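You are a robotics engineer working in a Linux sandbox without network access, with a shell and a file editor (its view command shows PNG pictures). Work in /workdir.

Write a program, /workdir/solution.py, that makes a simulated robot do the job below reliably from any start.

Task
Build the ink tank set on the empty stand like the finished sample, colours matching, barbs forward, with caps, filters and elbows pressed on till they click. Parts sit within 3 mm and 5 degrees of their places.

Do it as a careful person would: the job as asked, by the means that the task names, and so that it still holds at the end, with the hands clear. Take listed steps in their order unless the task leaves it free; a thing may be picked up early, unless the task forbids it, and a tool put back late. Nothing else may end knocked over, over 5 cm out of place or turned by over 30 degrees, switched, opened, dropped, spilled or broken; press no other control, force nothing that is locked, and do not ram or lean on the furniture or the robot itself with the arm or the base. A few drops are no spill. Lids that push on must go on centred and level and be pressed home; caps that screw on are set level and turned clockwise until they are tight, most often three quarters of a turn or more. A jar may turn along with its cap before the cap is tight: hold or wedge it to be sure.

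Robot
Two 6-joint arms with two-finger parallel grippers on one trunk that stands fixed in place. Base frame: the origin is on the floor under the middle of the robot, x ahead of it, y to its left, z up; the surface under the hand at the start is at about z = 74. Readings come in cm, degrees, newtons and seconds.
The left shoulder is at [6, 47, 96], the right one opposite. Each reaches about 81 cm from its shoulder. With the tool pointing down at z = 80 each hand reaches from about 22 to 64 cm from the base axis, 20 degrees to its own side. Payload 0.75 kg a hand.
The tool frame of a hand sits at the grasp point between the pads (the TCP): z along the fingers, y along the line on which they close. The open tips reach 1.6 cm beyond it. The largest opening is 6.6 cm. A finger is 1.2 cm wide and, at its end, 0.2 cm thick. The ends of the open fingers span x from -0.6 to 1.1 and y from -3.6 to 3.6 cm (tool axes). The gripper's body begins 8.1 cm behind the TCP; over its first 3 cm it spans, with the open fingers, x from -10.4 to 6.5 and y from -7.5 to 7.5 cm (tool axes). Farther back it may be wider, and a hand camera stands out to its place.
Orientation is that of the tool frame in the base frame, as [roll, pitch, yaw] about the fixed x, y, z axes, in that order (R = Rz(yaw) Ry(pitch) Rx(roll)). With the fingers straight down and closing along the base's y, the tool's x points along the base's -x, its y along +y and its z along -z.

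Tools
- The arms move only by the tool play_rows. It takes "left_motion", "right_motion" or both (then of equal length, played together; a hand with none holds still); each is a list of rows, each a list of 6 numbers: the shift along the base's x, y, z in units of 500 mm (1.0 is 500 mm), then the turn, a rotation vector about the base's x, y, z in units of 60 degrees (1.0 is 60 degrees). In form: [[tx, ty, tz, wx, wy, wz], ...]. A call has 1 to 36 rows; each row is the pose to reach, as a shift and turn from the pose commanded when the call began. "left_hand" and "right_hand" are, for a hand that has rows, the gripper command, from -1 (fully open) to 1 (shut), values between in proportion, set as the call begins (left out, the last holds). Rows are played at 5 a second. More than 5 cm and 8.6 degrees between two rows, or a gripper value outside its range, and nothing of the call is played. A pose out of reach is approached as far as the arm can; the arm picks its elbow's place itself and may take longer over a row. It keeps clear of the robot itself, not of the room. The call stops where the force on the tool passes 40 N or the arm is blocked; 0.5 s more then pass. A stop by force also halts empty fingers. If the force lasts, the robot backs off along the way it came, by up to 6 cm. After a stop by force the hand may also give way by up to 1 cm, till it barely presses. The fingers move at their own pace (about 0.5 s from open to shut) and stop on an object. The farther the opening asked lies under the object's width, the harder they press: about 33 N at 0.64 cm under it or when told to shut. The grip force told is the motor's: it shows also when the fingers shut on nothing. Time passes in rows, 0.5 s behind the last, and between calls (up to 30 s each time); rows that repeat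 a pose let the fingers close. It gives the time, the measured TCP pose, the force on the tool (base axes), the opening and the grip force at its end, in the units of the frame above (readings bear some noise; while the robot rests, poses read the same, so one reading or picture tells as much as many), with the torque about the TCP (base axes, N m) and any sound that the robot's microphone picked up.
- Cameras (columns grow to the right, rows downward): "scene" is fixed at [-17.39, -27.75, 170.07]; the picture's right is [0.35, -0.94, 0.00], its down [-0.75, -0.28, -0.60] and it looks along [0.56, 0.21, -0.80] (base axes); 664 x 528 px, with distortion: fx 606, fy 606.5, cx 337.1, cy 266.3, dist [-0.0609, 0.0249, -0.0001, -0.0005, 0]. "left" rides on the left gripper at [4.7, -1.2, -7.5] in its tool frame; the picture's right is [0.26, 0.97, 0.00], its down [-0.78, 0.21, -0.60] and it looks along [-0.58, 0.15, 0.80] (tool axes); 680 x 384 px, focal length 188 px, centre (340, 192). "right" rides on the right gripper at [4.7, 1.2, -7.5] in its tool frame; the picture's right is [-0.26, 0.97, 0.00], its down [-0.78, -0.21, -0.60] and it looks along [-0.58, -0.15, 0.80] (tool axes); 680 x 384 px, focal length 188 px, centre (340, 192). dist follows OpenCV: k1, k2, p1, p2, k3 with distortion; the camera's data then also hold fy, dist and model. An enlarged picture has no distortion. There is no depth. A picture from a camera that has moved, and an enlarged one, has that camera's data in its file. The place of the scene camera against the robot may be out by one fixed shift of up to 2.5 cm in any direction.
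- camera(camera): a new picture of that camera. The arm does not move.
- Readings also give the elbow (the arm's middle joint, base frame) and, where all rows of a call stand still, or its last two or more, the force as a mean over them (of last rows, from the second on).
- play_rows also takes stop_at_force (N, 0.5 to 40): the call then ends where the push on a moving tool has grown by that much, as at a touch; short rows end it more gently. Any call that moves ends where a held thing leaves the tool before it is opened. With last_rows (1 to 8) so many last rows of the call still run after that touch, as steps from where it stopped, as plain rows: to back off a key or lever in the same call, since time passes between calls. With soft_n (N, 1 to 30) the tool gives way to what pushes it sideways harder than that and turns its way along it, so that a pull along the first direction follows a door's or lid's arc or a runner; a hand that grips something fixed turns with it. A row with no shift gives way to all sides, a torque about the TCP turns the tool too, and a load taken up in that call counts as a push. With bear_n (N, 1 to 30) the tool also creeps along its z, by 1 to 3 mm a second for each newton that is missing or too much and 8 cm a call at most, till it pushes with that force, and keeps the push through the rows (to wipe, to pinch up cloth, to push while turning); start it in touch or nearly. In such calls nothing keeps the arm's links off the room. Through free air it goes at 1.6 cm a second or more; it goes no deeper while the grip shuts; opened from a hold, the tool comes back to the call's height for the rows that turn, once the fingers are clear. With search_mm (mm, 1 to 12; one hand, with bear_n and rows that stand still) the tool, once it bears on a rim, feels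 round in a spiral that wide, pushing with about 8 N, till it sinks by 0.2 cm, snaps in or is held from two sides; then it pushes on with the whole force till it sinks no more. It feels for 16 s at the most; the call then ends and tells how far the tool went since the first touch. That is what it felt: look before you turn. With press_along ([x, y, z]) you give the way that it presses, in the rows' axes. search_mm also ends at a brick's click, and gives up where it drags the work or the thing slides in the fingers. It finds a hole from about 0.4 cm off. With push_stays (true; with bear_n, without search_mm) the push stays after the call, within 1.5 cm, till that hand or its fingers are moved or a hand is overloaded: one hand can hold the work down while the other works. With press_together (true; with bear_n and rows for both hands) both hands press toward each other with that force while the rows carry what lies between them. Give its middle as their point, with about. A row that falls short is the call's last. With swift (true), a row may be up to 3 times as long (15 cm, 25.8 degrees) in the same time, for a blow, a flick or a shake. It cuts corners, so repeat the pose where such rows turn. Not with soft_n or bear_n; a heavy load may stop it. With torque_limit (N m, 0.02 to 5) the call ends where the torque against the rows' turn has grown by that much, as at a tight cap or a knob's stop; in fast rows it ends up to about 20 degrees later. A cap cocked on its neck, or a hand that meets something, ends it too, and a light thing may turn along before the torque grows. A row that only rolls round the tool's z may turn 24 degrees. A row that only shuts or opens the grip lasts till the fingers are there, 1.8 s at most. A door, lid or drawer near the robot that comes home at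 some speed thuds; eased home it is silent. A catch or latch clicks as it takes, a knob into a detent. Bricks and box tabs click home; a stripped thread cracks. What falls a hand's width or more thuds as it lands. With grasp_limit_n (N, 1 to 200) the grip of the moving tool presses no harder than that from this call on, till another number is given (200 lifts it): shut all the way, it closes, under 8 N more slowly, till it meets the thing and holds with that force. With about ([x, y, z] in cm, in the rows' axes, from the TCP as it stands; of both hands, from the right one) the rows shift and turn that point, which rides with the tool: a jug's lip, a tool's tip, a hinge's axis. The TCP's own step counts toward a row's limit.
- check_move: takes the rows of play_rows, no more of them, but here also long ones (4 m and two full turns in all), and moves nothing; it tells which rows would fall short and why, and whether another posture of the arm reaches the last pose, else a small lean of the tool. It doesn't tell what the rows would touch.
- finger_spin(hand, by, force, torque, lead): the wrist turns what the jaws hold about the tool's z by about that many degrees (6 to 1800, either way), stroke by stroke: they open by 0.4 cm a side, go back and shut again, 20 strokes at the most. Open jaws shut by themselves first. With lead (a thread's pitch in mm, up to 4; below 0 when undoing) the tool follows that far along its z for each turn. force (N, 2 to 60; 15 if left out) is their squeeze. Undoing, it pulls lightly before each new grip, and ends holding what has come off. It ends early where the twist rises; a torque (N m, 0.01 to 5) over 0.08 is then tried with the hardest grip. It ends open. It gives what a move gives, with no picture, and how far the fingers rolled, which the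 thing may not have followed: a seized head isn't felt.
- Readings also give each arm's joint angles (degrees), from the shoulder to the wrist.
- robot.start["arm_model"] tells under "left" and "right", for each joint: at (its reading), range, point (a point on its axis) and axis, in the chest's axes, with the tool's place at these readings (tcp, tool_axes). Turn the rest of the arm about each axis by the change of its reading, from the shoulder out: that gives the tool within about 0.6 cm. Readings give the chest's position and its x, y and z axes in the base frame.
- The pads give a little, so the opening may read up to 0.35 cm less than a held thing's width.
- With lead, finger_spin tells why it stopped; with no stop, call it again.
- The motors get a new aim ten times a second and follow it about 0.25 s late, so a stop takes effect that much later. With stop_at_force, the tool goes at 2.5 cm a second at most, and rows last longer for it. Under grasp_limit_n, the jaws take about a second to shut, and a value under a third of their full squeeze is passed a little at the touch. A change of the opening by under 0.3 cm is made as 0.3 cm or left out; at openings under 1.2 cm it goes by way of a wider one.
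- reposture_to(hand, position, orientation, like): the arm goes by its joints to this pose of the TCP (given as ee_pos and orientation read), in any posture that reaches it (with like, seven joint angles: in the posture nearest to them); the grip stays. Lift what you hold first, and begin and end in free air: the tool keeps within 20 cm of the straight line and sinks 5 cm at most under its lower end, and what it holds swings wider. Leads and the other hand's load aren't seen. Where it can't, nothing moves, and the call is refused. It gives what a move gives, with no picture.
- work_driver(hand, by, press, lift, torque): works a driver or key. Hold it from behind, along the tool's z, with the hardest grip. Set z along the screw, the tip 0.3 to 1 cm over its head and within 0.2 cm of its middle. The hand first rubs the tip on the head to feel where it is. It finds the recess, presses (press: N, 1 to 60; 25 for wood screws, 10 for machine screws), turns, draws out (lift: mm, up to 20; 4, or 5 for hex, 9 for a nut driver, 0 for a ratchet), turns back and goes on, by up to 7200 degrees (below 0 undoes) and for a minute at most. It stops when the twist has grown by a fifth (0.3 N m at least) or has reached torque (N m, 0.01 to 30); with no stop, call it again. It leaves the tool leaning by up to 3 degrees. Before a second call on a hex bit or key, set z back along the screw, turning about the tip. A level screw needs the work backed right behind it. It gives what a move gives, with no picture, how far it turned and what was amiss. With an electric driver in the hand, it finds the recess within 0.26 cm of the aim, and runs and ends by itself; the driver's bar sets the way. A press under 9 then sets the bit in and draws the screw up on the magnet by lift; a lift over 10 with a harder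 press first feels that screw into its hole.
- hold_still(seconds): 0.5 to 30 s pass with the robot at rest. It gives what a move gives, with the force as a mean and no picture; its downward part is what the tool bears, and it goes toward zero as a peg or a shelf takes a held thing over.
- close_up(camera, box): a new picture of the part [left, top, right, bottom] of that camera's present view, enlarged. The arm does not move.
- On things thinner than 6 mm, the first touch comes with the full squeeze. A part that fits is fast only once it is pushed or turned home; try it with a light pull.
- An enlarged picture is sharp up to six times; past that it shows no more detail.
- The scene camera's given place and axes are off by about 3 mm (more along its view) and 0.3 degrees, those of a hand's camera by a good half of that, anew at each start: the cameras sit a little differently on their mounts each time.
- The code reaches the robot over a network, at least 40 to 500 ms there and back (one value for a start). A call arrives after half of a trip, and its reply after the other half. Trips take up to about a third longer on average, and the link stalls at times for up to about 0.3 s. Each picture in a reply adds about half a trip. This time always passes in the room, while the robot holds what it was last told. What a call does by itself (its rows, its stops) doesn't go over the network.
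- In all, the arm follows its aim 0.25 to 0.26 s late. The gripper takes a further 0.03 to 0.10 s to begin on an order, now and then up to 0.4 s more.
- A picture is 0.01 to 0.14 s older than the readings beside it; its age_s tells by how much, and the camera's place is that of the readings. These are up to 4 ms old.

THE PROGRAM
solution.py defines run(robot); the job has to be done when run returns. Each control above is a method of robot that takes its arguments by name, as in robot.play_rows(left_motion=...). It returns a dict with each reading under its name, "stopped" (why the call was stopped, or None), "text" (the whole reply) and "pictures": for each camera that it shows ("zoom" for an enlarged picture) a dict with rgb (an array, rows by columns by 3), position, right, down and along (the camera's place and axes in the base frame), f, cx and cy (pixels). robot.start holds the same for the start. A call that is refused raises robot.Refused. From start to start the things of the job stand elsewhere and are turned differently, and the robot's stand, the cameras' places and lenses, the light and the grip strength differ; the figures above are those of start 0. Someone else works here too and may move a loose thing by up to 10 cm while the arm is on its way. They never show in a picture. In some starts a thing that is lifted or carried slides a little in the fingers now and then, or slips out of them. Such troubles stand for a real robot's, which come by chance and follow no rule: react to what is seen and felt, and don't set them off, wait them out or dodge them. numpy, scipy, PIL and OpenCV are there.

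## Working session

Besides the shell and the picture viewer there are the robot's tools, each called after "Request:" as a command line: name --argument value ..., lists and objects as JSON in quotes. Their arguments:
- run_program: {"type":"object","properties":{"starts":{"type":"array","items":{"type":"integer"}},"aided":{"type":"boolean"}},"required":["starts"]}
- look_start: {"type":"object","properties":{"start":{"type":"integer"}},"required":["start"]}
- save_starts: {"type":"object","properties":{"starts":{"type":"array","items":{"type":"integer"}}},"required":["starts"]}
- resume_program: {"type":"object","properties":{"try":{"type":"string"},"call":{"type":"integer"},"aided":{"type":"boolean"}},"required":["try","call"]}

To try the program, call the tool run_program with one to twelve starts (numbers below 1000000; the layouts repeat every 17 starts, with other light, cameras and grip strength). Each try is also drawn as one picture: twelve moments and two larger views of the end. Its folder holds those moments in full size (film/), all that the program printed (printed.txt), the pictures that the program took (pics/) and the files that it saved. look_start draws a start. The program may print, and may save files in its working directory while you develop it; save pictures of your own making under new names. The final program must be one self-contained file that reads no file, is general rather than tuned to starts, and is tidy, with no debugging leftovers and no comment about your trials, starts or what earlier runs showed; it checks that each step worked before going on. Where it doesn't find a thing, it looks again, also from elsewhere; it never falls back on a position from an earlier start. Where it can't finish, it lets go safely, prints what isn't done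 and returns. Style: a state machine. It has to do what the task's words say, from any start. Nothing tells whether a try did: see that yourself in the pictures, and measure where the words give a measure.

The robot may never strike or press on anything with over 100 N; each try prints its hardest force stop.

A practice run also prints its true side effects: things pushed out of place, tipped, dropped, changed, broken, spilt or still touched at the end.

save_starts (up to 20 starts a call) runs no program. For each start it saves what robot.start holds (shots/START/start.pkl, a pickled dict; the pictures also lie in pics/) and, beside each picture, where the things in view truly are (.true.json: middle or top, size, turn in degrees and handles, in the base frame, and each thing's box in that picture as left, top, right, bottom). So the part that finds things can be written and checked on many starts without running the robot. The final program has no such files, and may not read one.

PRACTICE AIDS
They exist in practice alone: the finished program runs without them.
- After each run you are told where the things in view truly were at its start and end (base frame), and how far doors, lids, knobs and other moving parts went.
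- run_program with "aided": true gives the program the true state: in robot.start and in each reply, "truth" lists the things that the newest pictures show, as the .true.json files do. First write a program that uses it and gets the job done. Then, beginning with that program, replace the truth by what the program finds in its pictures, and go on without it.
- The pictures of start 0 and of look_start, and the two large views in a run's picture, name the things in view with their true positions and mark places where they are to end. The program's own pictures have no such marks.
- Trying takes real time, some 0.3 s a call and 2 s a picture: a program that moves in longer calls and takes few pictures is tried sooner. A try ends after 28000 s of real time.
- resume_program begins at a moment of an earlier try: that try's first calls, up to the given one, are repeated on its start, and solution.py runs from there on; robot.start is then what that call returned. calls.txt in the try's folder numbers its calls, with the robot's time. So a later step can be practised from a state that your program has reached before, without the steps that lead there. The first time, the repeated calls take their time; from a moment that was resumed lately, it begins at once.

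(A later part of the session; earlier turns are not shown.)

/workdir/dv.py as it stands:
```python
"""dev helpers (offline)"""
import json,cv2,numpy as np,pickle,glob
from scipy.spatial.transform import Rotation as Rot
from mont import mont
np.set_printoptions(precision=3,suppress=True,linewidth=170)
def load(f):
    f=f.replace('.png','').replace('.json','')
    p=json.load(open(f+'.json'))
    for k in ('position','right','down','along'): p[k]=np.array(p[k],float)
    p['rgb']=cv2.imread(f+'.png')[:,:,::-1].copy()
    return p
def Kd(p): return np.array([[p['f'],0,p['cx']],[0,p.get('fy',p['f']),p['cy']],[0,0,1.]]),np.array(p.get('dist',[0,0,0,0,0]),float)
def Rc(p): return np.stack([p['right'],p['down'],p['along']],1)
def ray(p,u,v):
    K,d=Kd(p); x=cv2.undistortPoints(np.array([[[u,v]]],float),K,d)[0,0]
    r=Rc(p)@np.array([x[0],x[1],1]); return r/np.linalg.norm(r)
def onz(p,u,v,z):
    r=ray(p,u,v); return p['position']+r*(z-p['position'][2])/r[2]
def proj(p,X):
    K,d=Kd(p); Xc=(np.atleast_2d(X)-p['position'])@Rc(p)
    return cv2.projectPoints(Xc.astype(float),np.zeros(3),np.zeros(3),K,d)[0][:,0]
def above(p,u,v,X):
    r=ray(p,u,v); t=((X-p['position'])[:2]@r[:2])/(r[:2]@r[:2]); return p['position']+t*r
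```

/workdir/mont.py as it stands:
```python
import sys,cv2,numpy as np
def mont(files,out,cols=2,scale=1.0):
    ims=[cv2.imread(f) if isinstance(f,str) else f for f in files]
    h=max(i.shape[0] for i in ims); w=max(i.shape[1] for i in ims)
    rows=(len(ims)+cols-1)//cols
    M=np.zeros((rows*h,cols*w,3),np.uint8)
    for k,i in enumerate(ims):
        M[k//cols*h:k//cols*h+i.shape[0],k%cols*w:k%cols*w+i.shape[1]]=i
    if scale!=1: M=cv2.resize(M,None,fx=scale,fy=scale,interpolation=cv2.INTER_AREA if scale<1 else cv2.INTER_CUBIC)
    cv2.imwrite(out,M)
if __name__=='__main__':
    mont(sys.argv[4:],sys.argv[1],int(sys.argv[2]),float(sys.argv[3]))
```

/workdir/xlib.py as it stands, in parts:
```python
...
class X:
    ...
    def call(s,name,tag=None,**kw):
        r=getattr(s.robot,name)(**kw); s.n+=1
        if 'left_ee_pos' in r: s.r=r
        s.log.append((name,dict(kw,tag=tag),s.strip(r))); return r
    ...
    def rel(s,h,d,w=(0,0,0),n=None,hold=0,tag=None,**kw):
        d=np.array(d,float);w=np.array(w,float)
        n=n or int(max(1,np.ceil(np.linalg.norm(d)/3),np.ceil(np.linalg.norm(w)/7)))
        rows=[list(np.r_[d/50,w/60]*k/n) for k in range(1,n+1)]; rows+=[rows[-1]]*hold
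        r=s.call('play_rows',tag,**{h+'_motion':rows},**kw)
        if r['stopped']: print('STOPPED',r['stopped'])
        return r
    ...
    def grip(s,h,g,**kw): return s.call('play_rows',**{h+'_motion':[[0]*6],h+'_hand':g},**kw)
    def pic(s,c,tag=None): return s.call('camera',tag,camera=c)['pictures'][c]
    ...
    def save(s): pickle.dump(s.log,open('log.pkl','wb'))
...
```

Request:
run_program --starts '[0]'

```text
start 0: the program ran to its end; ended at 116 s after 113 calls; force stops 0; side effects: none; picture: runs/004_start0/film.png
truly, at the start (base frame, cm): tank cover plate middle [46.0, -17.0, 75.1], turned 0.0 degrees; black square tank middle [47.9, 36.8, 78.8], turned -159.0 degrees; blue square tank middle [42.3, 3.2, 78.8], turned 171.0 degrees; red square tank middle [49.5, 14.0, 78.8], turned -147.0 degrees; yellow square tank middle [40.5, 41.3, 78.8], turned -179.0 degrees; black filler cap middle [32.7, -27.3, 74.8], turned 151.0 degrees; white disc filter middle [49.2, -26.7, 75.3], turned -170.0 degrees; black outlet elbow middle [33.9, -16.3, 75.0], turned -66.0 degrees; blue filler cap middle [54.1, -42.3, 74.8], turned -66.0 degrees; white disc filter middle [33.5, -11.6, 75.3], turned -168.0 degrees; blue outlet elbow middle [42.4, -25.1, 75.0], turned -13.0 degrees; red filler cap middle [39.6, -3.2, 74.8], turned 93.0 degrees; white disc filter middle [55.8, -47.6, 75.3], turned 154.0 degrees; red outlet elbow middle [37.4, -28.9, 74.6], turned 173.0 degrees; yellow filler cap middle [33.7, -32.7, 74.8], turned -145.0 degrees; white disc filter middle [37.8, -23.2, 75.3], turned -141.0 degrees
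truly, at the end (base frame, cm): tank cover plate middle [46.0, -17.0, 75.1], turned 0.0 degrees; black square tank middle [47.9, 36.8, 78.8], turned -159.0 degrees; blue square tank middle [42.3, 3.2, 78.8], turned 171.0 degrees; red square tank middle [49.5, 14.0, 78.8], turned -147.0 degrees; yellow square tank middle [40.5, 41.3, 78.8], turned -179.0 degrees; black filler cap middle [32.7, -27.3, 74.8], turned 151.0 degrees; white disc filter middle [49.2, -26.7, 75.3], turned -170.0 degrees; black outlet elbow middle [33.9, -16.3, 75.0], turned -66.0 degrees; blue filler cap middle [54.1, -42.3, 74.8], turned -66.0 degrees; white disc filter middle [33.5, -11.6, 75.3], turned -168.0 degrees; blue outlet elbow middle [42.4, -25.1, 75.0], turned -13.0 degrees; red filler cap middle [39.6, -3.2, 74.8], turned 93.0 degrees; white disc filter middle [55.8, -47.6, 75.3], turned 154.0 degrees; red outlet elbow middle [37.4, -28.9, 74.6], turned 173.0 degrees; yellow filler cap middle [33.7, -32.7, 74.8], turned -145.0 degrees; white disc filter middle [37.8, -23.2, 75.3], turned -141.0 degrees
bench 0.18274784088134766
1.68
0.0
3.3
time: 16.0
left_ee_pos: [30.05, 34.97, 105.43]
left_orientation: [-179.6, 0.0, -179.9]
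left_wrist_force: [3.0, -1.2, 0.1]
left_ft_torque: [0.0, -0.1, -0.02]
left_finger_gap: 6.59
left_finger_force: 0.0
left_joint angles: [26.3, -17.1, 0.0, 109.1, 0.4, 88.0, 26.4]
left_elbow: [3.21, 48.4, 126.39]
right_ee_pos: [46.89, -6.98, 95.62]
right_orientation: [-179.6, 0.0, -176.9]
right_wrist_force: [-0.6, -1.6, 1.3]
right_ft_torque: [-0.12, 0.1, -0.01]
right_finger_gap: 3.3
right_finger_force: 0.0
right_joint angles: [44.5, 59.3, 0.0, 12.4, -0.3, 108.6, 41.2]
right_elbow: [26.6, -26.82, 106.2]
right hand out of reach, approached as far as the arm can: row 1 (row 1: the arm is stretched; short by 0.6 cm and 3.0 degrees)
right joints allow a turn about the tool's z of: [130.0, -210.0]
chest position: [0.0, -0.0, 96.0]
chest axes: [[1.0, 0.0, 0.0], [0.0, 1.0, 0.0], [0.0, 0.0, 1.0]]
```

```bash
cd /workdir; ls runs runs/004*/pics; python3 mont.py tmp/m1.png 3 1 $(ls runs/004*/pics/*.png | tail -n +4); python3 -c "
import time,numpy as np
t=time.time(); a=np.random.rand(1000,1000); a@a; s=0
def f():
    s=0
    for i in range(3000000): s+=i
f();print('bench',time.time()-t)"; tail -n 3 runs/004*/pics/*zoom.json
```

```text
runs:
002_start10
003_start0
004_start0

runs/004_start0/pics:
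000_left.json
000_left.png
000_right.json
000_right.png
000_scene.json
000_scene.png
005_right.json
005_right.png
006_zoom.json
006_zoom.png
007_zoom.json
007_zoom.png
009_right.json
009_right.png
010_zoom.json
010_zoom.png
011_zoom.json
011_zoom.png
013_zoom.json
013_zoom.png
015_zoom.json
015_zoom.png
018_right.json
018_right.png
019_zoom.json
019_zoom.png
bench 0.23663330078125
==> runs/004_start0/pics/006_zoom.json <==
{"position": [42.15, -5.75, 103.34], "right": [0.2528, 0.9675, -0.0075], "down": [0.7769, -0.1984, 0.5975], "along": [0.5765, -0.1569, -0.8018], "f": 375.2, "cx": 340.0, "cy": 236.0, "age_s": 0.027}
==> runs/004_start0/pics/007_zoom.json <==
{"position": [-17.39, -27.75, 170.07], "right": [0.3517, -0.9361, 0.0], "down": [-0.7521, -0.2826, -0.5954], "along": [0.5574, 0.2094, -0.8034], "f": 2104.1, "cx": 342.6, "cy": 580.0, "age_s": 0.103}
==> runs/004_start0/pics/010_zoom.json <==
{"position": [42.16, -5.73, 103.37], "right": [0.2593, 0.9658, -0.0061], "down": [0.7749, -0.2042, 0.5982], "along": [0.5765, -0.1598, -0.8013], "f": 1125.6, "cx": 343.0, "cy": 384.0, "age_s": 0.029}
==> runs/004_start0/pics/011_zoom.json <==
{"position": [42.16, -5.73, 103.37], "right": [0.2593, 0.9658, -0.0061], "down": [0.7749, -0.2042, 0.5982], "along": [0.5766, -0.1598, -0.8013], "f": 720.4, "cx": 340.0, "cy": 314.9, "age_s": 0.038}
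==> runs/004_start0/pics/013_zoom.json <==
{"position": [42.16, -5.73, 103.37], "right": [0.2592, 0.9658, -0.006], "down": [0.7749, -0.2042, 0.5982], "along": [0.5766, -0.1597, -0.8013], "f": 900.5, "cx": 340.0, "cy": 345.6, "age_s": 0.034}
==> runs/004_start0/pics/015_zoom.json <==
{"position": [42.16, -5.73, 103.36], "right": [0.2592, 0.9658, -0.006], "down": [0.7749, -0.2042, 0.5982], "along": [0.5765, -0.1597, -0.8013], "f": 1125.6, "cx": 343.0, "cy": 384.0, "age_s": 0.024}
==> runs/004_start0/pics/019_zoom.json <==
{"position": [-17.39, -27.75, 170.07], "right": [0.3517, -0.9361, 0.0], "down": [-0.7521, -0.2826, -0.5954], "along": [0.5574, 0.2094, -0.8034], "f": 2099.4, "cx": 314.6, "cy": 631.7, "age_s": 0.045}
```

View /workdir/tmp/m1.png

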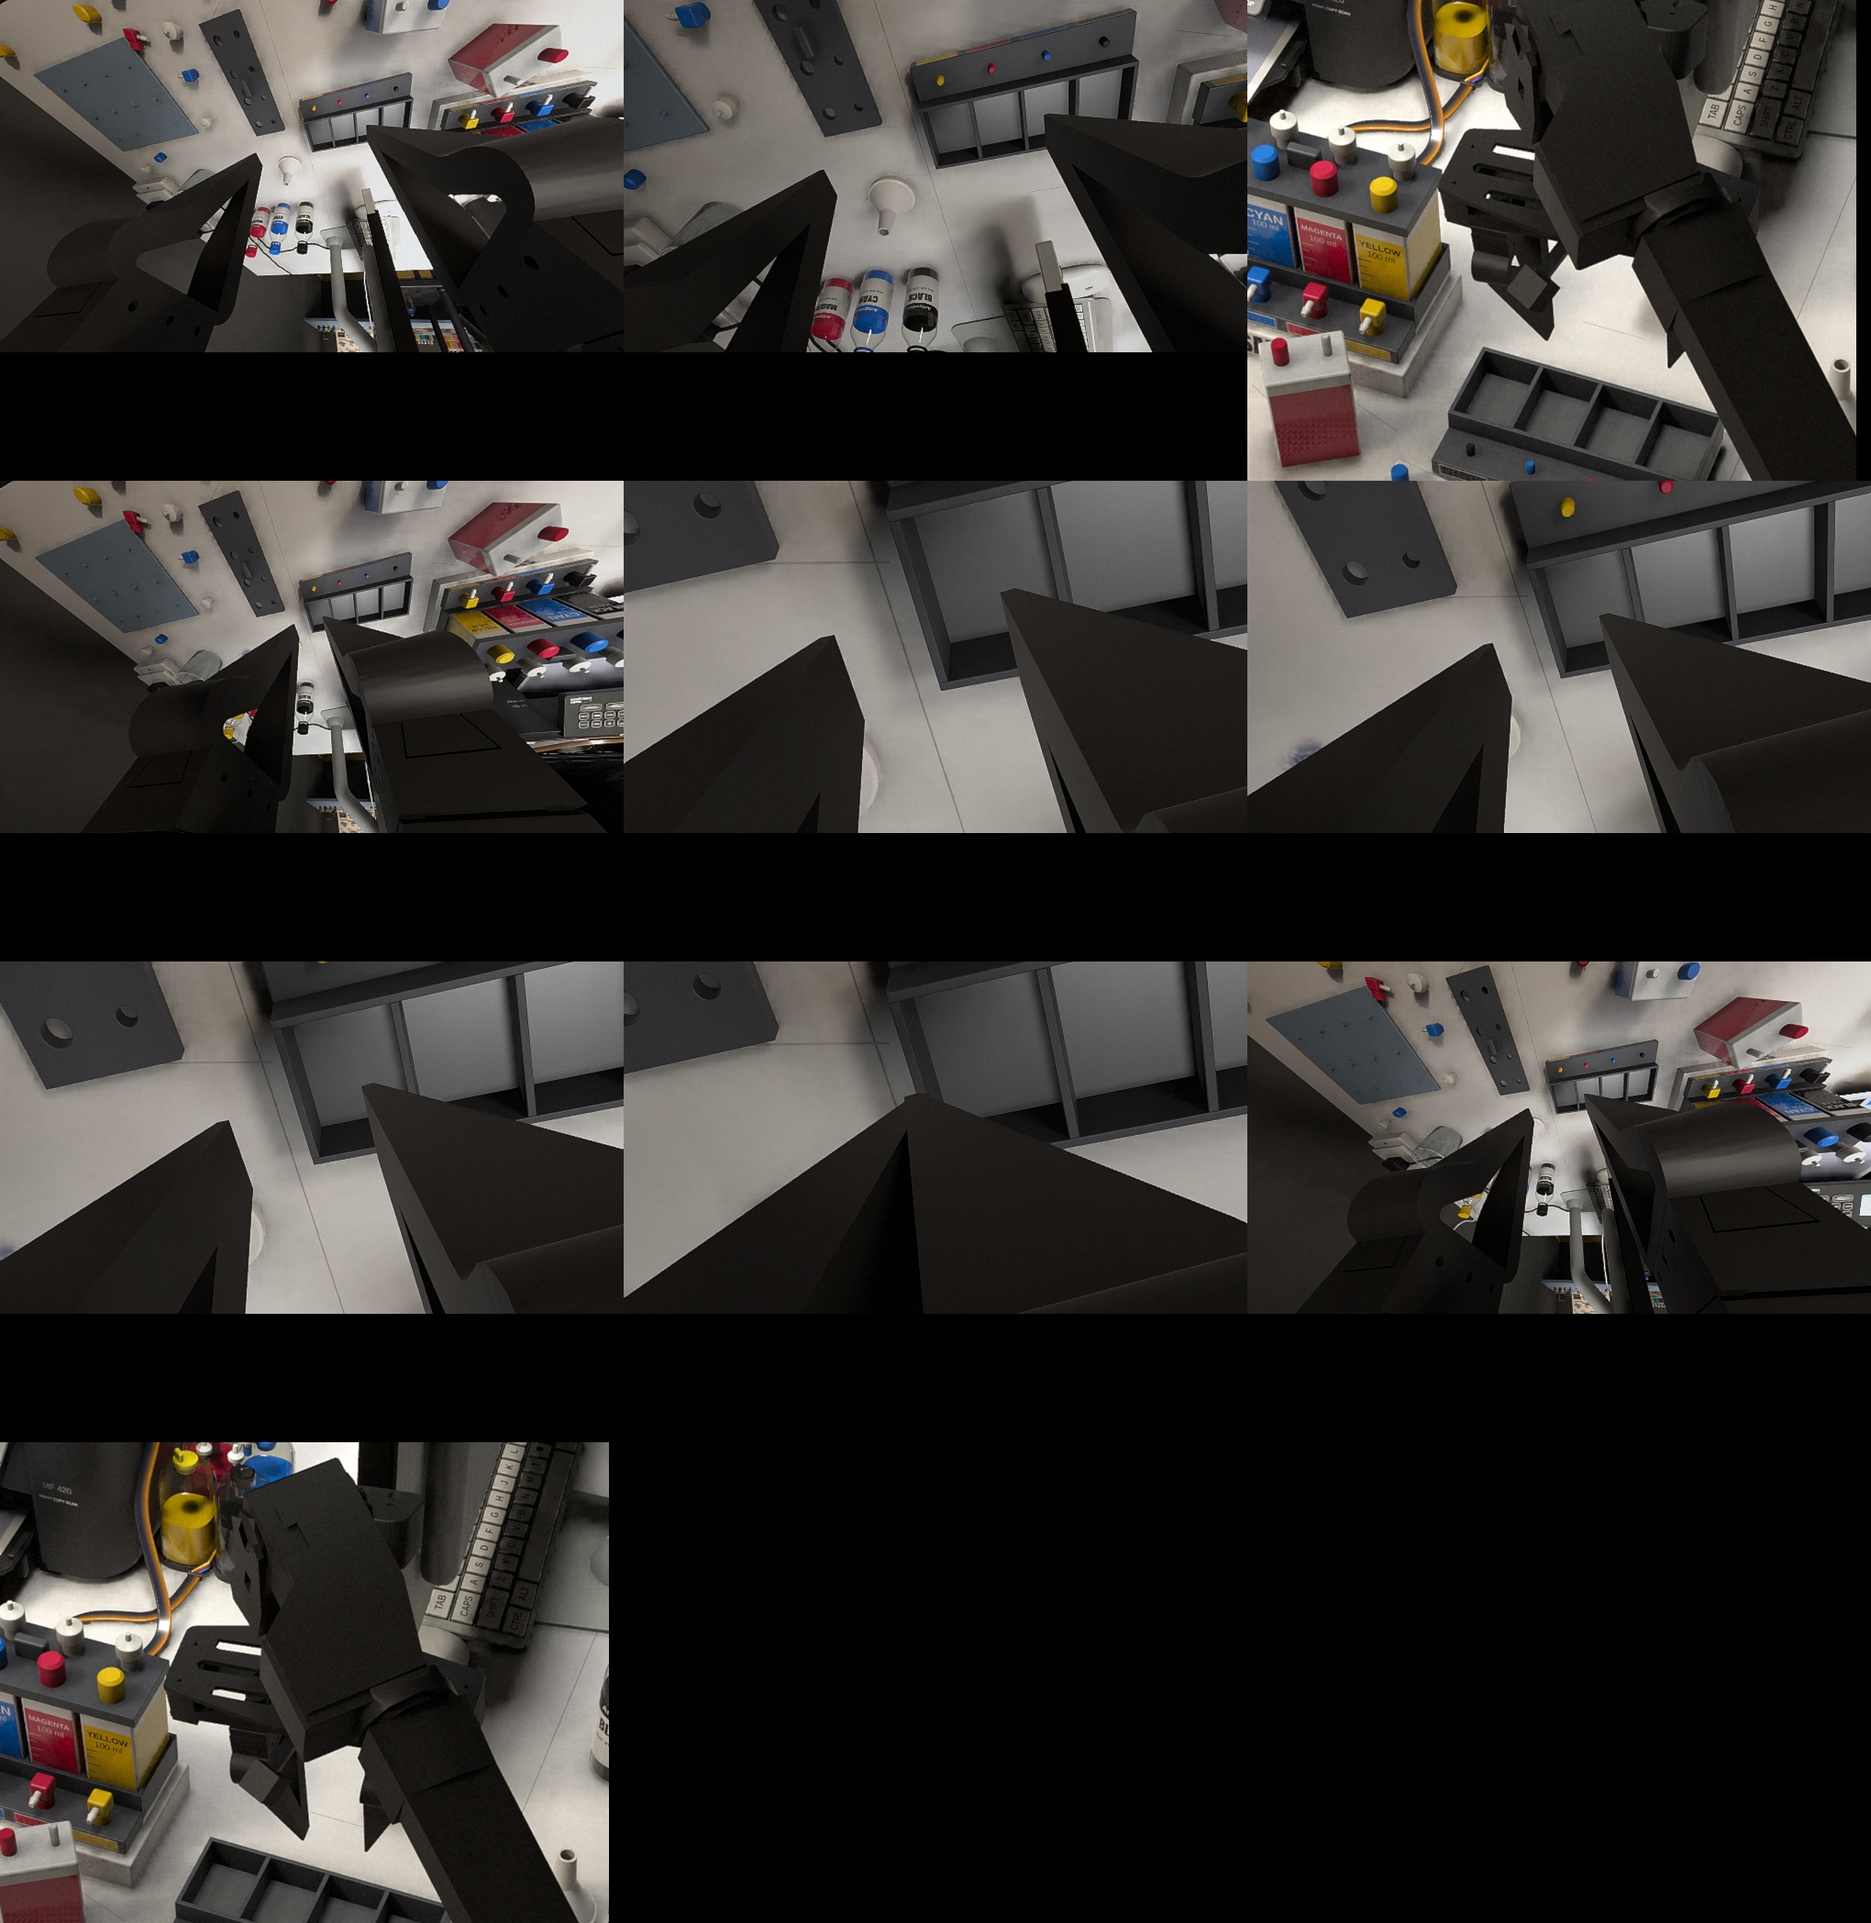

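```bash
cd /workdir; mkdir -p src
cat > src/a_base.py <<'E'
import itertools

import cv2
import numpy as np
from scipy.spatial import ConvexHull
from scipy.spatial.transform import Rotation

# ----------------------------------------------------------------------------
# Poses. Lengths are in cm; a pose is a 4 x 4 matrix.
# ----------------------------------------------------------------------------

DEG = np.pi / 180
EX, EY, EZ = np.eye(3)
norm = np.linalg.norm


def unit(v):
    return v / np.maximum(norm(v, axis=-1, keepdims=True), 1e-12)


def pose(rotation=None, position=(0, 0, 0)):
    T = np.eye(4)
    if rotation is not None:
        T[:3, :3] = rotation
    T[:3, 3] = position
    return T


def shift(x=0.0, y=0.0, z=0.0):
    return pose(position=(x, y, z))


def turn(axis, degrees):
    """Turn about the axis 'x', 'y' or 'z'."""
    i, j = {"x": (1, 2), "y": (2, 0), "z": (0, 1)}[axis]
    T = np.eye(4)
    T[i, i] = T[j, j] = np.cos(degrees * DEG)
    T[j, i] = np.sin(degrees * DEG)
    T[i, j] = -T[j, i]
    return T


def inv(T):
    return pose(T[:3, :3].T, -T[:3, :3].T @ T[:3, 3])


def apply(T, points):
    return np.asarray(points, float) @ T[:3, :3].T + T[:3, 3]


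def nudged(T, step):
    """T shifted by step[:3] and turned about its own origin by step[3:]."""
    return pose(cv2.Rodrigues(np.array(step[3:], float))[0] @ T[:3, :3], T[:3, 3] + step[:3])


def step_between(A, B):
    """The step for which nudged(A, step) is B."""
    return np.r_[B[:3, 3] - A[:3, 3], Rotation.from_matrix(B[:3, :3] @ A[:3, :3].T).as_rotvec()]


def heading(v):
    return np.arctan2(v[1], v[0]) / DEG


def wrap(degrees):
    return (degrees + 180) % 360 - 180


def tilt_of(T):
    return np.arccos(np.clip(T[2, 2], -1, 1)) / DEG


E
cat > src/b_kin.py <<'E'
# ----------------------------------------------------------------------------
# Kinematics of one arm: waist, shoulder, elbow, forearm roll, wrist, hand roll.
# ----------------------------------------------------------------------------

UPPER_ARM, FOREARM, HAND_LENGTH = np.hypot(30, 6), 30.0, 20.0
CRANK = np.arctan2(6, 30)
JOINT_LOW = np.array([-175, -104, 2, -175, -105, -175]) * DEG
JOINT_HIGH = np.array([175, 70, 178, 175, 126, 175]) * DEG


def chain(shoulder, q):
    """Tool pose, and a point on each joint's axis and its direction, at joint angles q."""
    a = q / DEG
    waist = pose(position=shoulder) @ turn("z", a[0])
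    elbow = waist @ turn("y", a[1]) @ shift(6, 0, 30)
    fore = elbow @ turn("y", a[2]) @ shift(z=FOREARM)
    wrist = fore @ turn("z", a[3])
    tool = wrist @ turn("y", a[4]) @ turn("z", a[5]) @ shift(z=HAND_LENGTH)
    frames = ((waist, 2), (waist, 1), (elbow, 1), (fore, 2), (wrist, 1), (tool, 2))
    return tool, np.array([F[:3, 3] for F, _ in frames]), np.array([F[:3, k] for F, k in frames])


def jacobian(shoulder, q):
    tool, points, axes = chain(shoulder, q)
    return np.vstack([np.cross(axes, tool[:3, 3] - points).T, axes.T])


def joints_for(shoulder, T):
    """Joint angles (elbow up, wrist bent down) for a tool pose; None if it is too far."""
    w = T[:3, 3] - HAND_LENGTH * T[:3, 2] - shoulder
    cosine = (w @ w - UPPER_ARM ** 2 - FOREARM ** 2) / (2 * UPPER_ARM * FOREARM)
    if abs(cosine) > 1:
        return None
    bend = np.arccos(cosine)
    waist = np.arctan2(w[1], w[0])
    upper = (np.arctan2(np.hypot(w[0], w[1]), w[2])
             - np.arctan2(FOREARM * np.sin(bend), UPPER_ARM + FOREARM * cosine))
    M = (turn("z", waist / DEG) @ turn("y", (upper + bend) / DEG))[:3, :3].T @ T[:3, :3]
    return np.array([waist, upper - CRANK, bend + CRANK, np.arctan2(M[1, 2], M[0, 2]),
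                     np.arccos(np.clip(M[2, 2], -1, 1)), np.arctan2(M[2, 1], -M[2, 0])])


E
cat src/a_base.py src/b_kin.py > lib.py; python3 - <<'E'
from dv import *; from lib import *
log=pickle.load(open('runs/004_start0/log.pkl','rb'))
R=[pickle.load(open(f'shots/{s}/start.pkl','rb')) for s in range(5)]+[r for n,k,r in log if 'left_ee_pos' in r][:4]
for h,sh,sg in [('left',[6,47,96],[-1,1,1,-1,1,-1]),('right',[6,-47,96],[1]*6)]:
  for r in R:
    q=np.delete(r[h+'_joint angles'],2)*sg*DEG
    T=pose(Rot.from_euler('xyz',r[h+'_orientation'],degrees=True).as_matrix(),r[h+'_ee_pos'])
    s=step_between(chain(np.array(sh),q)[0],T); qq=joints_for(np.array(sh),T)
    print(h,s[:3],s[3:]/DEG,None if qq is None else (qq-q)/DEG)
for n,k,r in log[1:5]: print(r['text'].split('\n')[-5:-2])
E
```

```text
left [-0.044  0.01   0.074] [-0.022 -0.071 -0.004] [-0.052 -0.132  0.085  0.046 -0.011 -0.04 ]
left [-0.025  0.04   0.046] [ 0.051 -0.032 -0.011] [-0.019 -0.089  0.046  0.056  0.064 -0.013]
left [-0.041  0.021  0.01 ] [ 0.025  0.017 -0.004] [-0.031 -0.064  0.082 -0.003  0.012 -0.027]
left [0.001 0.044 0.024] [ 0.022  0.047 -0.003] [ 0.045 -0.042  0.014 -0.029  0.071  0.045]
left [0.02  0.031 0.083] [ 0.003 -0.037 -0.005] [ 0.026 -0.035 -0.099  0.033  0.116  0.034]
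left [-0.044  0.01   0.074] [-0.022 -0.071 -0.004] [-0.052 -0.132  0.085  0.046 -0.011 -0.04 ]
left [-0.044 -0.011  0.026] [-0.042 -0.054 -0.011] [-0.052 -0.112  0.052 -0.014 -0.008 -0.041]
left [-0.057 -0.014  0.021] [-0.042 -0.054 -0.011] [-0.071 -0.13   0.077 -0.014 -0.015 -0.059]
left [-0.051  0.017  0.021] [ 0.047  0.001 -0.014] [-0.047 -0.088  0.039  0.042  0.071 -0.035]
right [ 0.003 -0.02  -0.025] [-0.059 -0.026 -0.09 ] [ 0.002 -0.009  0.059 -0.062 -0.063  0.095]
right [-0.019 -0.029  0.045] [-0.016 -0.027 -0.103] [ 0.009 -0.078  0.023 -0.03   0.05   0.114]
right [-0.002 -0.037  0.014] [ 0.011 -0.047 -0.098] [-0.027 -0.081  0.08  -0.022 -0.042  0.07 ]
right [-0.034 -0.056  0.04 ] [ 0.002 -0.064 -0.097] [ 0.012 -0.164  0.159 -0.047 -0.035  0.11 ]
right [-0.016 -0.009  0.018] [-0.042 -0.03   0.002] [ 0.03  -0.034  0.012 -0.051  0.027  0.031]
right [ 0.003 -0.02  -0.025] [-0.059 -0.026 -0.09 ] [ 0.002 -0.009  0.059 -0.062 -0.063  0.095]
right [-0.035 -0.021 -0.035] [-0.076  0.053 -0.086] [ 0.013 -0.025  0.096 -0.063 -0.005  0.103]
right [ 0.022 -0.01   0.071] [ 0.058 -0.062 -0.048] [-0.024 -0.031 -0.082 -0.     0.028  0.024]
right [ 0.004 -0.039  0.042] [ 0.013 -0.017 -0.105] [-0.031 -0.849  1.619 -0.001 -0.792  0.078]
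['right_joint angles: [11.5, -1.8, 0.0, 94.8, 0.3, 87.6, 11.3]', 'right_elbow: [10.89, -46.0, 126.21]', "left joints allow a turn about the tool's z of: [200.0, -150.0]"]
['right_joint angles: [43.6, 41.0, 0.0, 39.4, -0.3, 100.1, 43.2]', 'right_elbow: [23.5, -30.31, 114.69]', "right joints allow a turn about the tool's z of: [130.0, -210.0]"]
['right_elbow: [26.49, -26.8, 106.29]', 'right hand out of reach, approached as far as the arm can: row 3 (row 3: the arm is stretched; short by 2.8 cm and 0.0 degrees)', "right joints allow a turn about the tool's z of: [130.0, -220.0]"]
[]
```

```bash
cd /workdir; cat > e3.py <<'E'
SH={'left':np.array([6,47,96.]),'right':np.array([6,-47,96.])}
def tool(p,yaw,lean): return shift(*p)@turn('z',yaw)@turn('y',180-lean)
HP=np.array([[x,y,z] for x in(-10.4,-3,6.5) for y in(-7.5,0,7.5) for z in(-8,-14)]+[[0,-3.6,1.6],[0,3.6,1.6],[6,0,-6]])
def campose(p): return pose(np.stack([p['right'],p['down'],p['along']],1),p['position'])
def run(robot):
    x=X(robot); rng=np.random.default_rng(1)
    S=np.array([56,-1.9,74]) if robot.start['left_ee_pos'][1]>4 else np.array([47.2,-2.7,74])
    M={h:inv(pose(x.pose(h)[1],x.pose(h)[0]))@campose(robot.start['pictures'][h]) for h in SH}
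    def px(h,T,P):
        c=apply(inv(T@M[h]),P); return c[:,:2]/c[:,2:]*187.6+[340,192],c[:,2]
    def cur(h): return pose(x.pose(h)[1],x.pose(h)[0])
    def shot(h,P,m,tag):
        uv,_=px(h,cur(h),P); a=np.maximum(uv.min(0)-m,0); b=np.minimum(uv.max(0)+m,[680,384])
        x.call('close_up',tag,camera=h,box=[int(a[0]),int(a[1]),int(b[0]),int(b[1])])
    def ok(h,T):
        q=joints_for(SH[h],T); return q is not None and q[2]>28*DEG and (q>JOINT_LOW+.1).all() and (q<JOINT_HIGH-.1).all() and q[4]>.4
    def go(h,T): x.go(h,T[:3,3],T[:3,:3],hold=1)
    SP=S+np.array([[a,b,c] for a in(-5.7,3) for b in(-8.3,8.3) for c in(0,3)])
    truth=robot.start['truth']
    try:
        go('left',tool([30,35,103],0,0)); go('right',tool([30,-35,103],0,0))
        for h,sg in (('right',-1),('left',1)):
            n=0
            while n<14:
                p=[rng.uniform(28,52),sg*rng.uniform(-6,26),rng.uniform(92,100)]
                T=tool(p,rng.uniform(-100,100),rng.uniform(-10,40))@turn('x',rng.uniform(-10,10))
                uv,z=px(h,T,SP); W=apply(T,HP)
                if not ok(h,T) or z.min()<5 or uv[:,0].min()<60 or uv[:,0].max()>620 or uv[:,1].min()<15 or uv[:,1].max()>165 or W[:,0].max()>S[0]+4 or W[:,2].min()<90: continue
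                go(h,T); shot(h,SP,22,'stand'); n+=1
            while True:
                T=tool([S[0]-rng.uniform(0,6),S[1]-3,93],-sg*45,38)
                if ok(h,T): break
            go(h,T)
            for ax in range(3):
                for s in (1,-1):
                    for k in range(10):
                        d=np.zeros(3); d[ax]=0.12*s; x.rel(h,d,tag='small')
            seen={}
            for t in truth:
                c=np.array(t['centre']); kind=t['name'].split()[-1]
                if (kind=='tank')!=(h=='left') or c[1]<-40: continue
                seen[kind]=seen.get(kind,0)+1
                if seen[kind]>(3 if kind=='elbow' else 2): continue
                yaw=heading(c-SH[h]); top=t['foot_top_z'][1]
                go(h,tool([c[0],c[1],94],yaw,10))
                for lean,dy in ((0,0),(35,-25)):
                    T=tool([c[0],c[1],top+(5 if kind!='plate' else 9)],yaw+dy,lean)@shift(z=-0.05*lean)
                    if lean: T[:3,3]-=T[:3,2]*[4,4,0]
                    if not ok(h,T): continue
                    go(h,T)
                    P=apply(shift(*c)@turn('z',t['yaw']),np.array(list(itertools.product((-.5,.5),repeat=3)))*t['size'])
                    shot(h,P,25,t['name'])
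                x.rel(h,[0,0,94-x.pose(h)[0][2]])
            go(h,tool([38,sg*38,97],0,0))
            if h=='right': go(h,tool([S[0]-12,-22,84],0,0))
            for g in (0.6,-0.2,-1):
                x.grip(h,g); x.rel(h,[0,0,0]); G=x.r[h+'_finger_gap']/2
                shot(h,apply(cur(h),[[0,-G,1.6],[0,G,1.6],[0,0,-1]]),15,'fingers')
                if g!=-0.2: x.pic(h,'fingers')
            go(h,tool([30,sg*35,103],0,0))
    finally: x.save()
E
cat xlib.py src/a_base.py src/b_kin.py e3.py > solution.py
```

```text
(no output)
```

Request:
run_program --starts '[0,15]' --aided true

```text
start 0: the program ran to its end; ended at 324 s after 255 calls; force stops 0; side effects: none; picture: runs/005_start0/film.png
truly, at the start (base frame, cm): tank cover plate middle [46.0, -17.0, 75.1], turned 0.0 degrees; black square tank middle [47.9, 36.8, 78.8], turned -159.0 degrees; blue square tank middle [42.3, 3.2, 78.8], turned 171.0 degrees; red square tank middle [49.5, 14.0, 78.8], turned -147.0 degrees; yellow square tank middle [40.5, 41.3, 78.8], turned -179.0 degrees; black filler cap middle [32.7, -27.3, 74.8], turned 151.0 degrees; white disc filter middle [49.2, -26.7, 75.3], turned -170.0 degrees; black outlet elbow middle [33.9, -16.3, 75.0], turned -66.0 degrees; blue filler cap middle [54.1, -42.3, 74.8], turned -66.0 degrees; white disc filter middle [33.5, -11.6, 75.3], turned -168.0 degrees; blue outlet elbow middle [42.4, -25.1, 75.0], turned -13.0 degrees; red filler cap middle [39.6, -3.2, 74.8], turned 93.0 degrees; white disc filter middle [55.8, -47.6, 75.3], turned 154.0 degrees; red outlet elbow middle [37.4, -28.9, 74.6], turned 173.0 degrees; yellow filler cap middle [33.7, -32.7, 74.8], turned -145.0 degrees; white disc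 filter middle [37.8, -23.2, 75.3], turned -141.0 degrees
truly, at the end (base frame, cm): tank cover plate middle [46.0, -17.0, 75.1], turned 0.0 degrees; black square tank middle [47.9, 36.8, 78.8], turned -159.0 degrees; blue square tank middle [42.3, 3.2, 78.8], turned 171.0 degrees; red square tank middle [49.5, 14.0, 78.8], turned -147.0 degrees; yellow square tank middle [40.5, 41.3, 78.8], turned -179.0 degrees; black filler cap middle [32.7, -27.3, 74.8], turned 151.0 degrees; white disc filter middle [49.2, -26.7, 75.3], turned -170.0 degrees; black outlet elbow middle [33.9, -16.3, 75.0], turned -66.0 degrees; blue filler cap middle [54.1, -42.3, 74.8], turned -66.0 degrees; white disc filter middle [33.5, -11.6, 75.3], turned -168.0 degrees; blue outlet elbow middle [42.4, -25.1, 75.0], turned -13.0 degrees; red filler cap middle [39.6, -3.2, 74.8], turned 93.0 degrees; white disc filter middle [55.8, -47.6, 75.3], turned 154.0 degrees; red outlet elbow middle [40.1, -27.5, 74.6], turned -153.0 degrees; yellow filler cap middle [33.7, -32.7, 74.8], turned -145.0 degrees; white disc filter middle [37.8, -23.2, 75.3], turned -141.0 degrees

start 15: the program ran to its end; ended at 258 s after 257 calls; force stops 0; side effects: none; picture: runs/005_start15/film.png
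truly, at the start (base frame, cm): tank cover plate middle [33.8, -17.5, 75.1], turned 86.0 degrees; black square tank middle [41.1, 33.9, 78.8], turned 99.0 degrees; blue square tank middle [36.2, 26.8, 78.8], turned -3.0 degrees; red square tank middle [39.6, 16.6, 78.8], turned 35.0 degrees; yellow square tank middle [28.5, 5.3, 78.8], turned -97.0 degrees; black filler cap middle [27.2, -24.1, 74.8], turned -159.0 degrees; white disc filter middle [25.1, -16.4, 75.3], turned -59.0 degrees; black outlet elbow middle [35.4, -38.8, 75.6], turned -163.0 degrees; blue filler cap middle [40.8, -19.5, 74.8], turned -140.0 degrees; blue outlet elbow middle [45.1, -37.9, 75.0], turned 138.0 degrees; red filler cap middle [28.4, -38.6, 75.4], turned 93.0 degrees; white disc filter middle [37.7, -33.5, 75.9], turned -13.0 degrees; red outlet elbow middle [40.3, -46.9, 75.6], turned -119.0 degrees; yellow filler cap middle [44.4, -51.7, 74.8], turned 180.0 degrees; white disc filter middle [43.5, -33.3, 75.3], turned 177.0 degrees; yellow outlet elbow middle [31.7, -2.3, 75.0], turned 27.0 degrees
truly, at the end (base frame, cm): tank cover plate middle [33.8, -17.5, 75.1], turned 86.0 degrees; black square tank middle [41.1, 33.9, 78.8], turned 99.0 degrees; blue square tank middle [36.2, 26.8, 78.8], turned -3.0 degrees; red square tank middle [39.6, 16.6, 78.8], turned 35.0 degrees; yellow square tank middle [28.5, 5.3, 78.8], turned -97.0 degrees; black filler cap middle [27.2, -24.1, 74.8], turned -159.0 degrees; white disc filter middle [25.1, -16.4, 75.3], turned -59.0 degrees; black outlet elbow middle [35.4, -38.8, 75.6], turned -163.0 degrees; blue filler cap middle [40.8, -19.5, 74.8], turned -140.0 degrees; white disc filter middle [23.1, -31.2, 75.3], turned -170.0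 degrees; blue outlet elbow middle [45.1, -37.9, 75.0], turned 138.0 degrees; red filler cap middle [28.4, -38.6, 75.4], turned 93.0 degrees; white disc filter middle [37.7, -33.5, 75.9], turned -13.0 degrees; red outlet elbow middle [40.3, -46.9, 75.6], turned -119.0 degrees; yellow filler cap middle [44.4, -51.7, 74.8], turned 180.0 degrees; white disc filter middle [43.5, -33.3, 75.3], turned 177.0 degrees
```

```bash
cd /workdir; ls -la --time-style=full-iso runs/*/log.pkl; for r in runs/005* runs/006*; do ls $r/pics/*.png | wc -l; done; python3 mont.py tmp/m1.png 6 0.45 $(ls runs/005*/pics/*.png | tail -n +4)
```

```text
-rw-r--r-- 1 agent agent 8385616 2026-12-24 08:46:44.166750237 +0000 runs/003_start0/log.pkl
-rw-r--r-- 1 agent agent  215981 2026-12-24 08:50:10.727763138 +0000 runs/004_start0/log.pkl
-rw-r--r-- 1 agent agent 1101357 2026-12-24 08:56:37.774723578 +0000 runs/005_start0/log.pkl
-rw-r--r-- 1 agent agent 1107557 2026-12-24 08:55:59.154725313 +0000 runs/005_start15/log.pkl
55
56
0ls: cannot access 'runs/006*/pics/*.png': No such file or directory
```

View /workdir/tmp/m1.png

```text
read_image /workdir/tmp/m1.png failed: ret.returncode=1, ret.stderr=b'convert: the picture is 1836x4277 pixels; each side may be at most 4096\n'
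```

```bash
cd /workdir; python3 mont.py tmp/m1.png 6 0.45 $(ls runs/005_start0/pics/*.png | tail -n +12 | head -42); ls runs/005_start0/pics/*.png | tail -n +12 | head -42| xargs -n1 basename | cut -c1-3 | xargs -n6
```

```text
025 027 029 032 034 036
113 116 120 126 131 135
140 145 147 152 159 160
163 166 167 171 173 176
178 180 182 185 187 189
191 194 196 198 200 269
272 276 278 284 285 288
```

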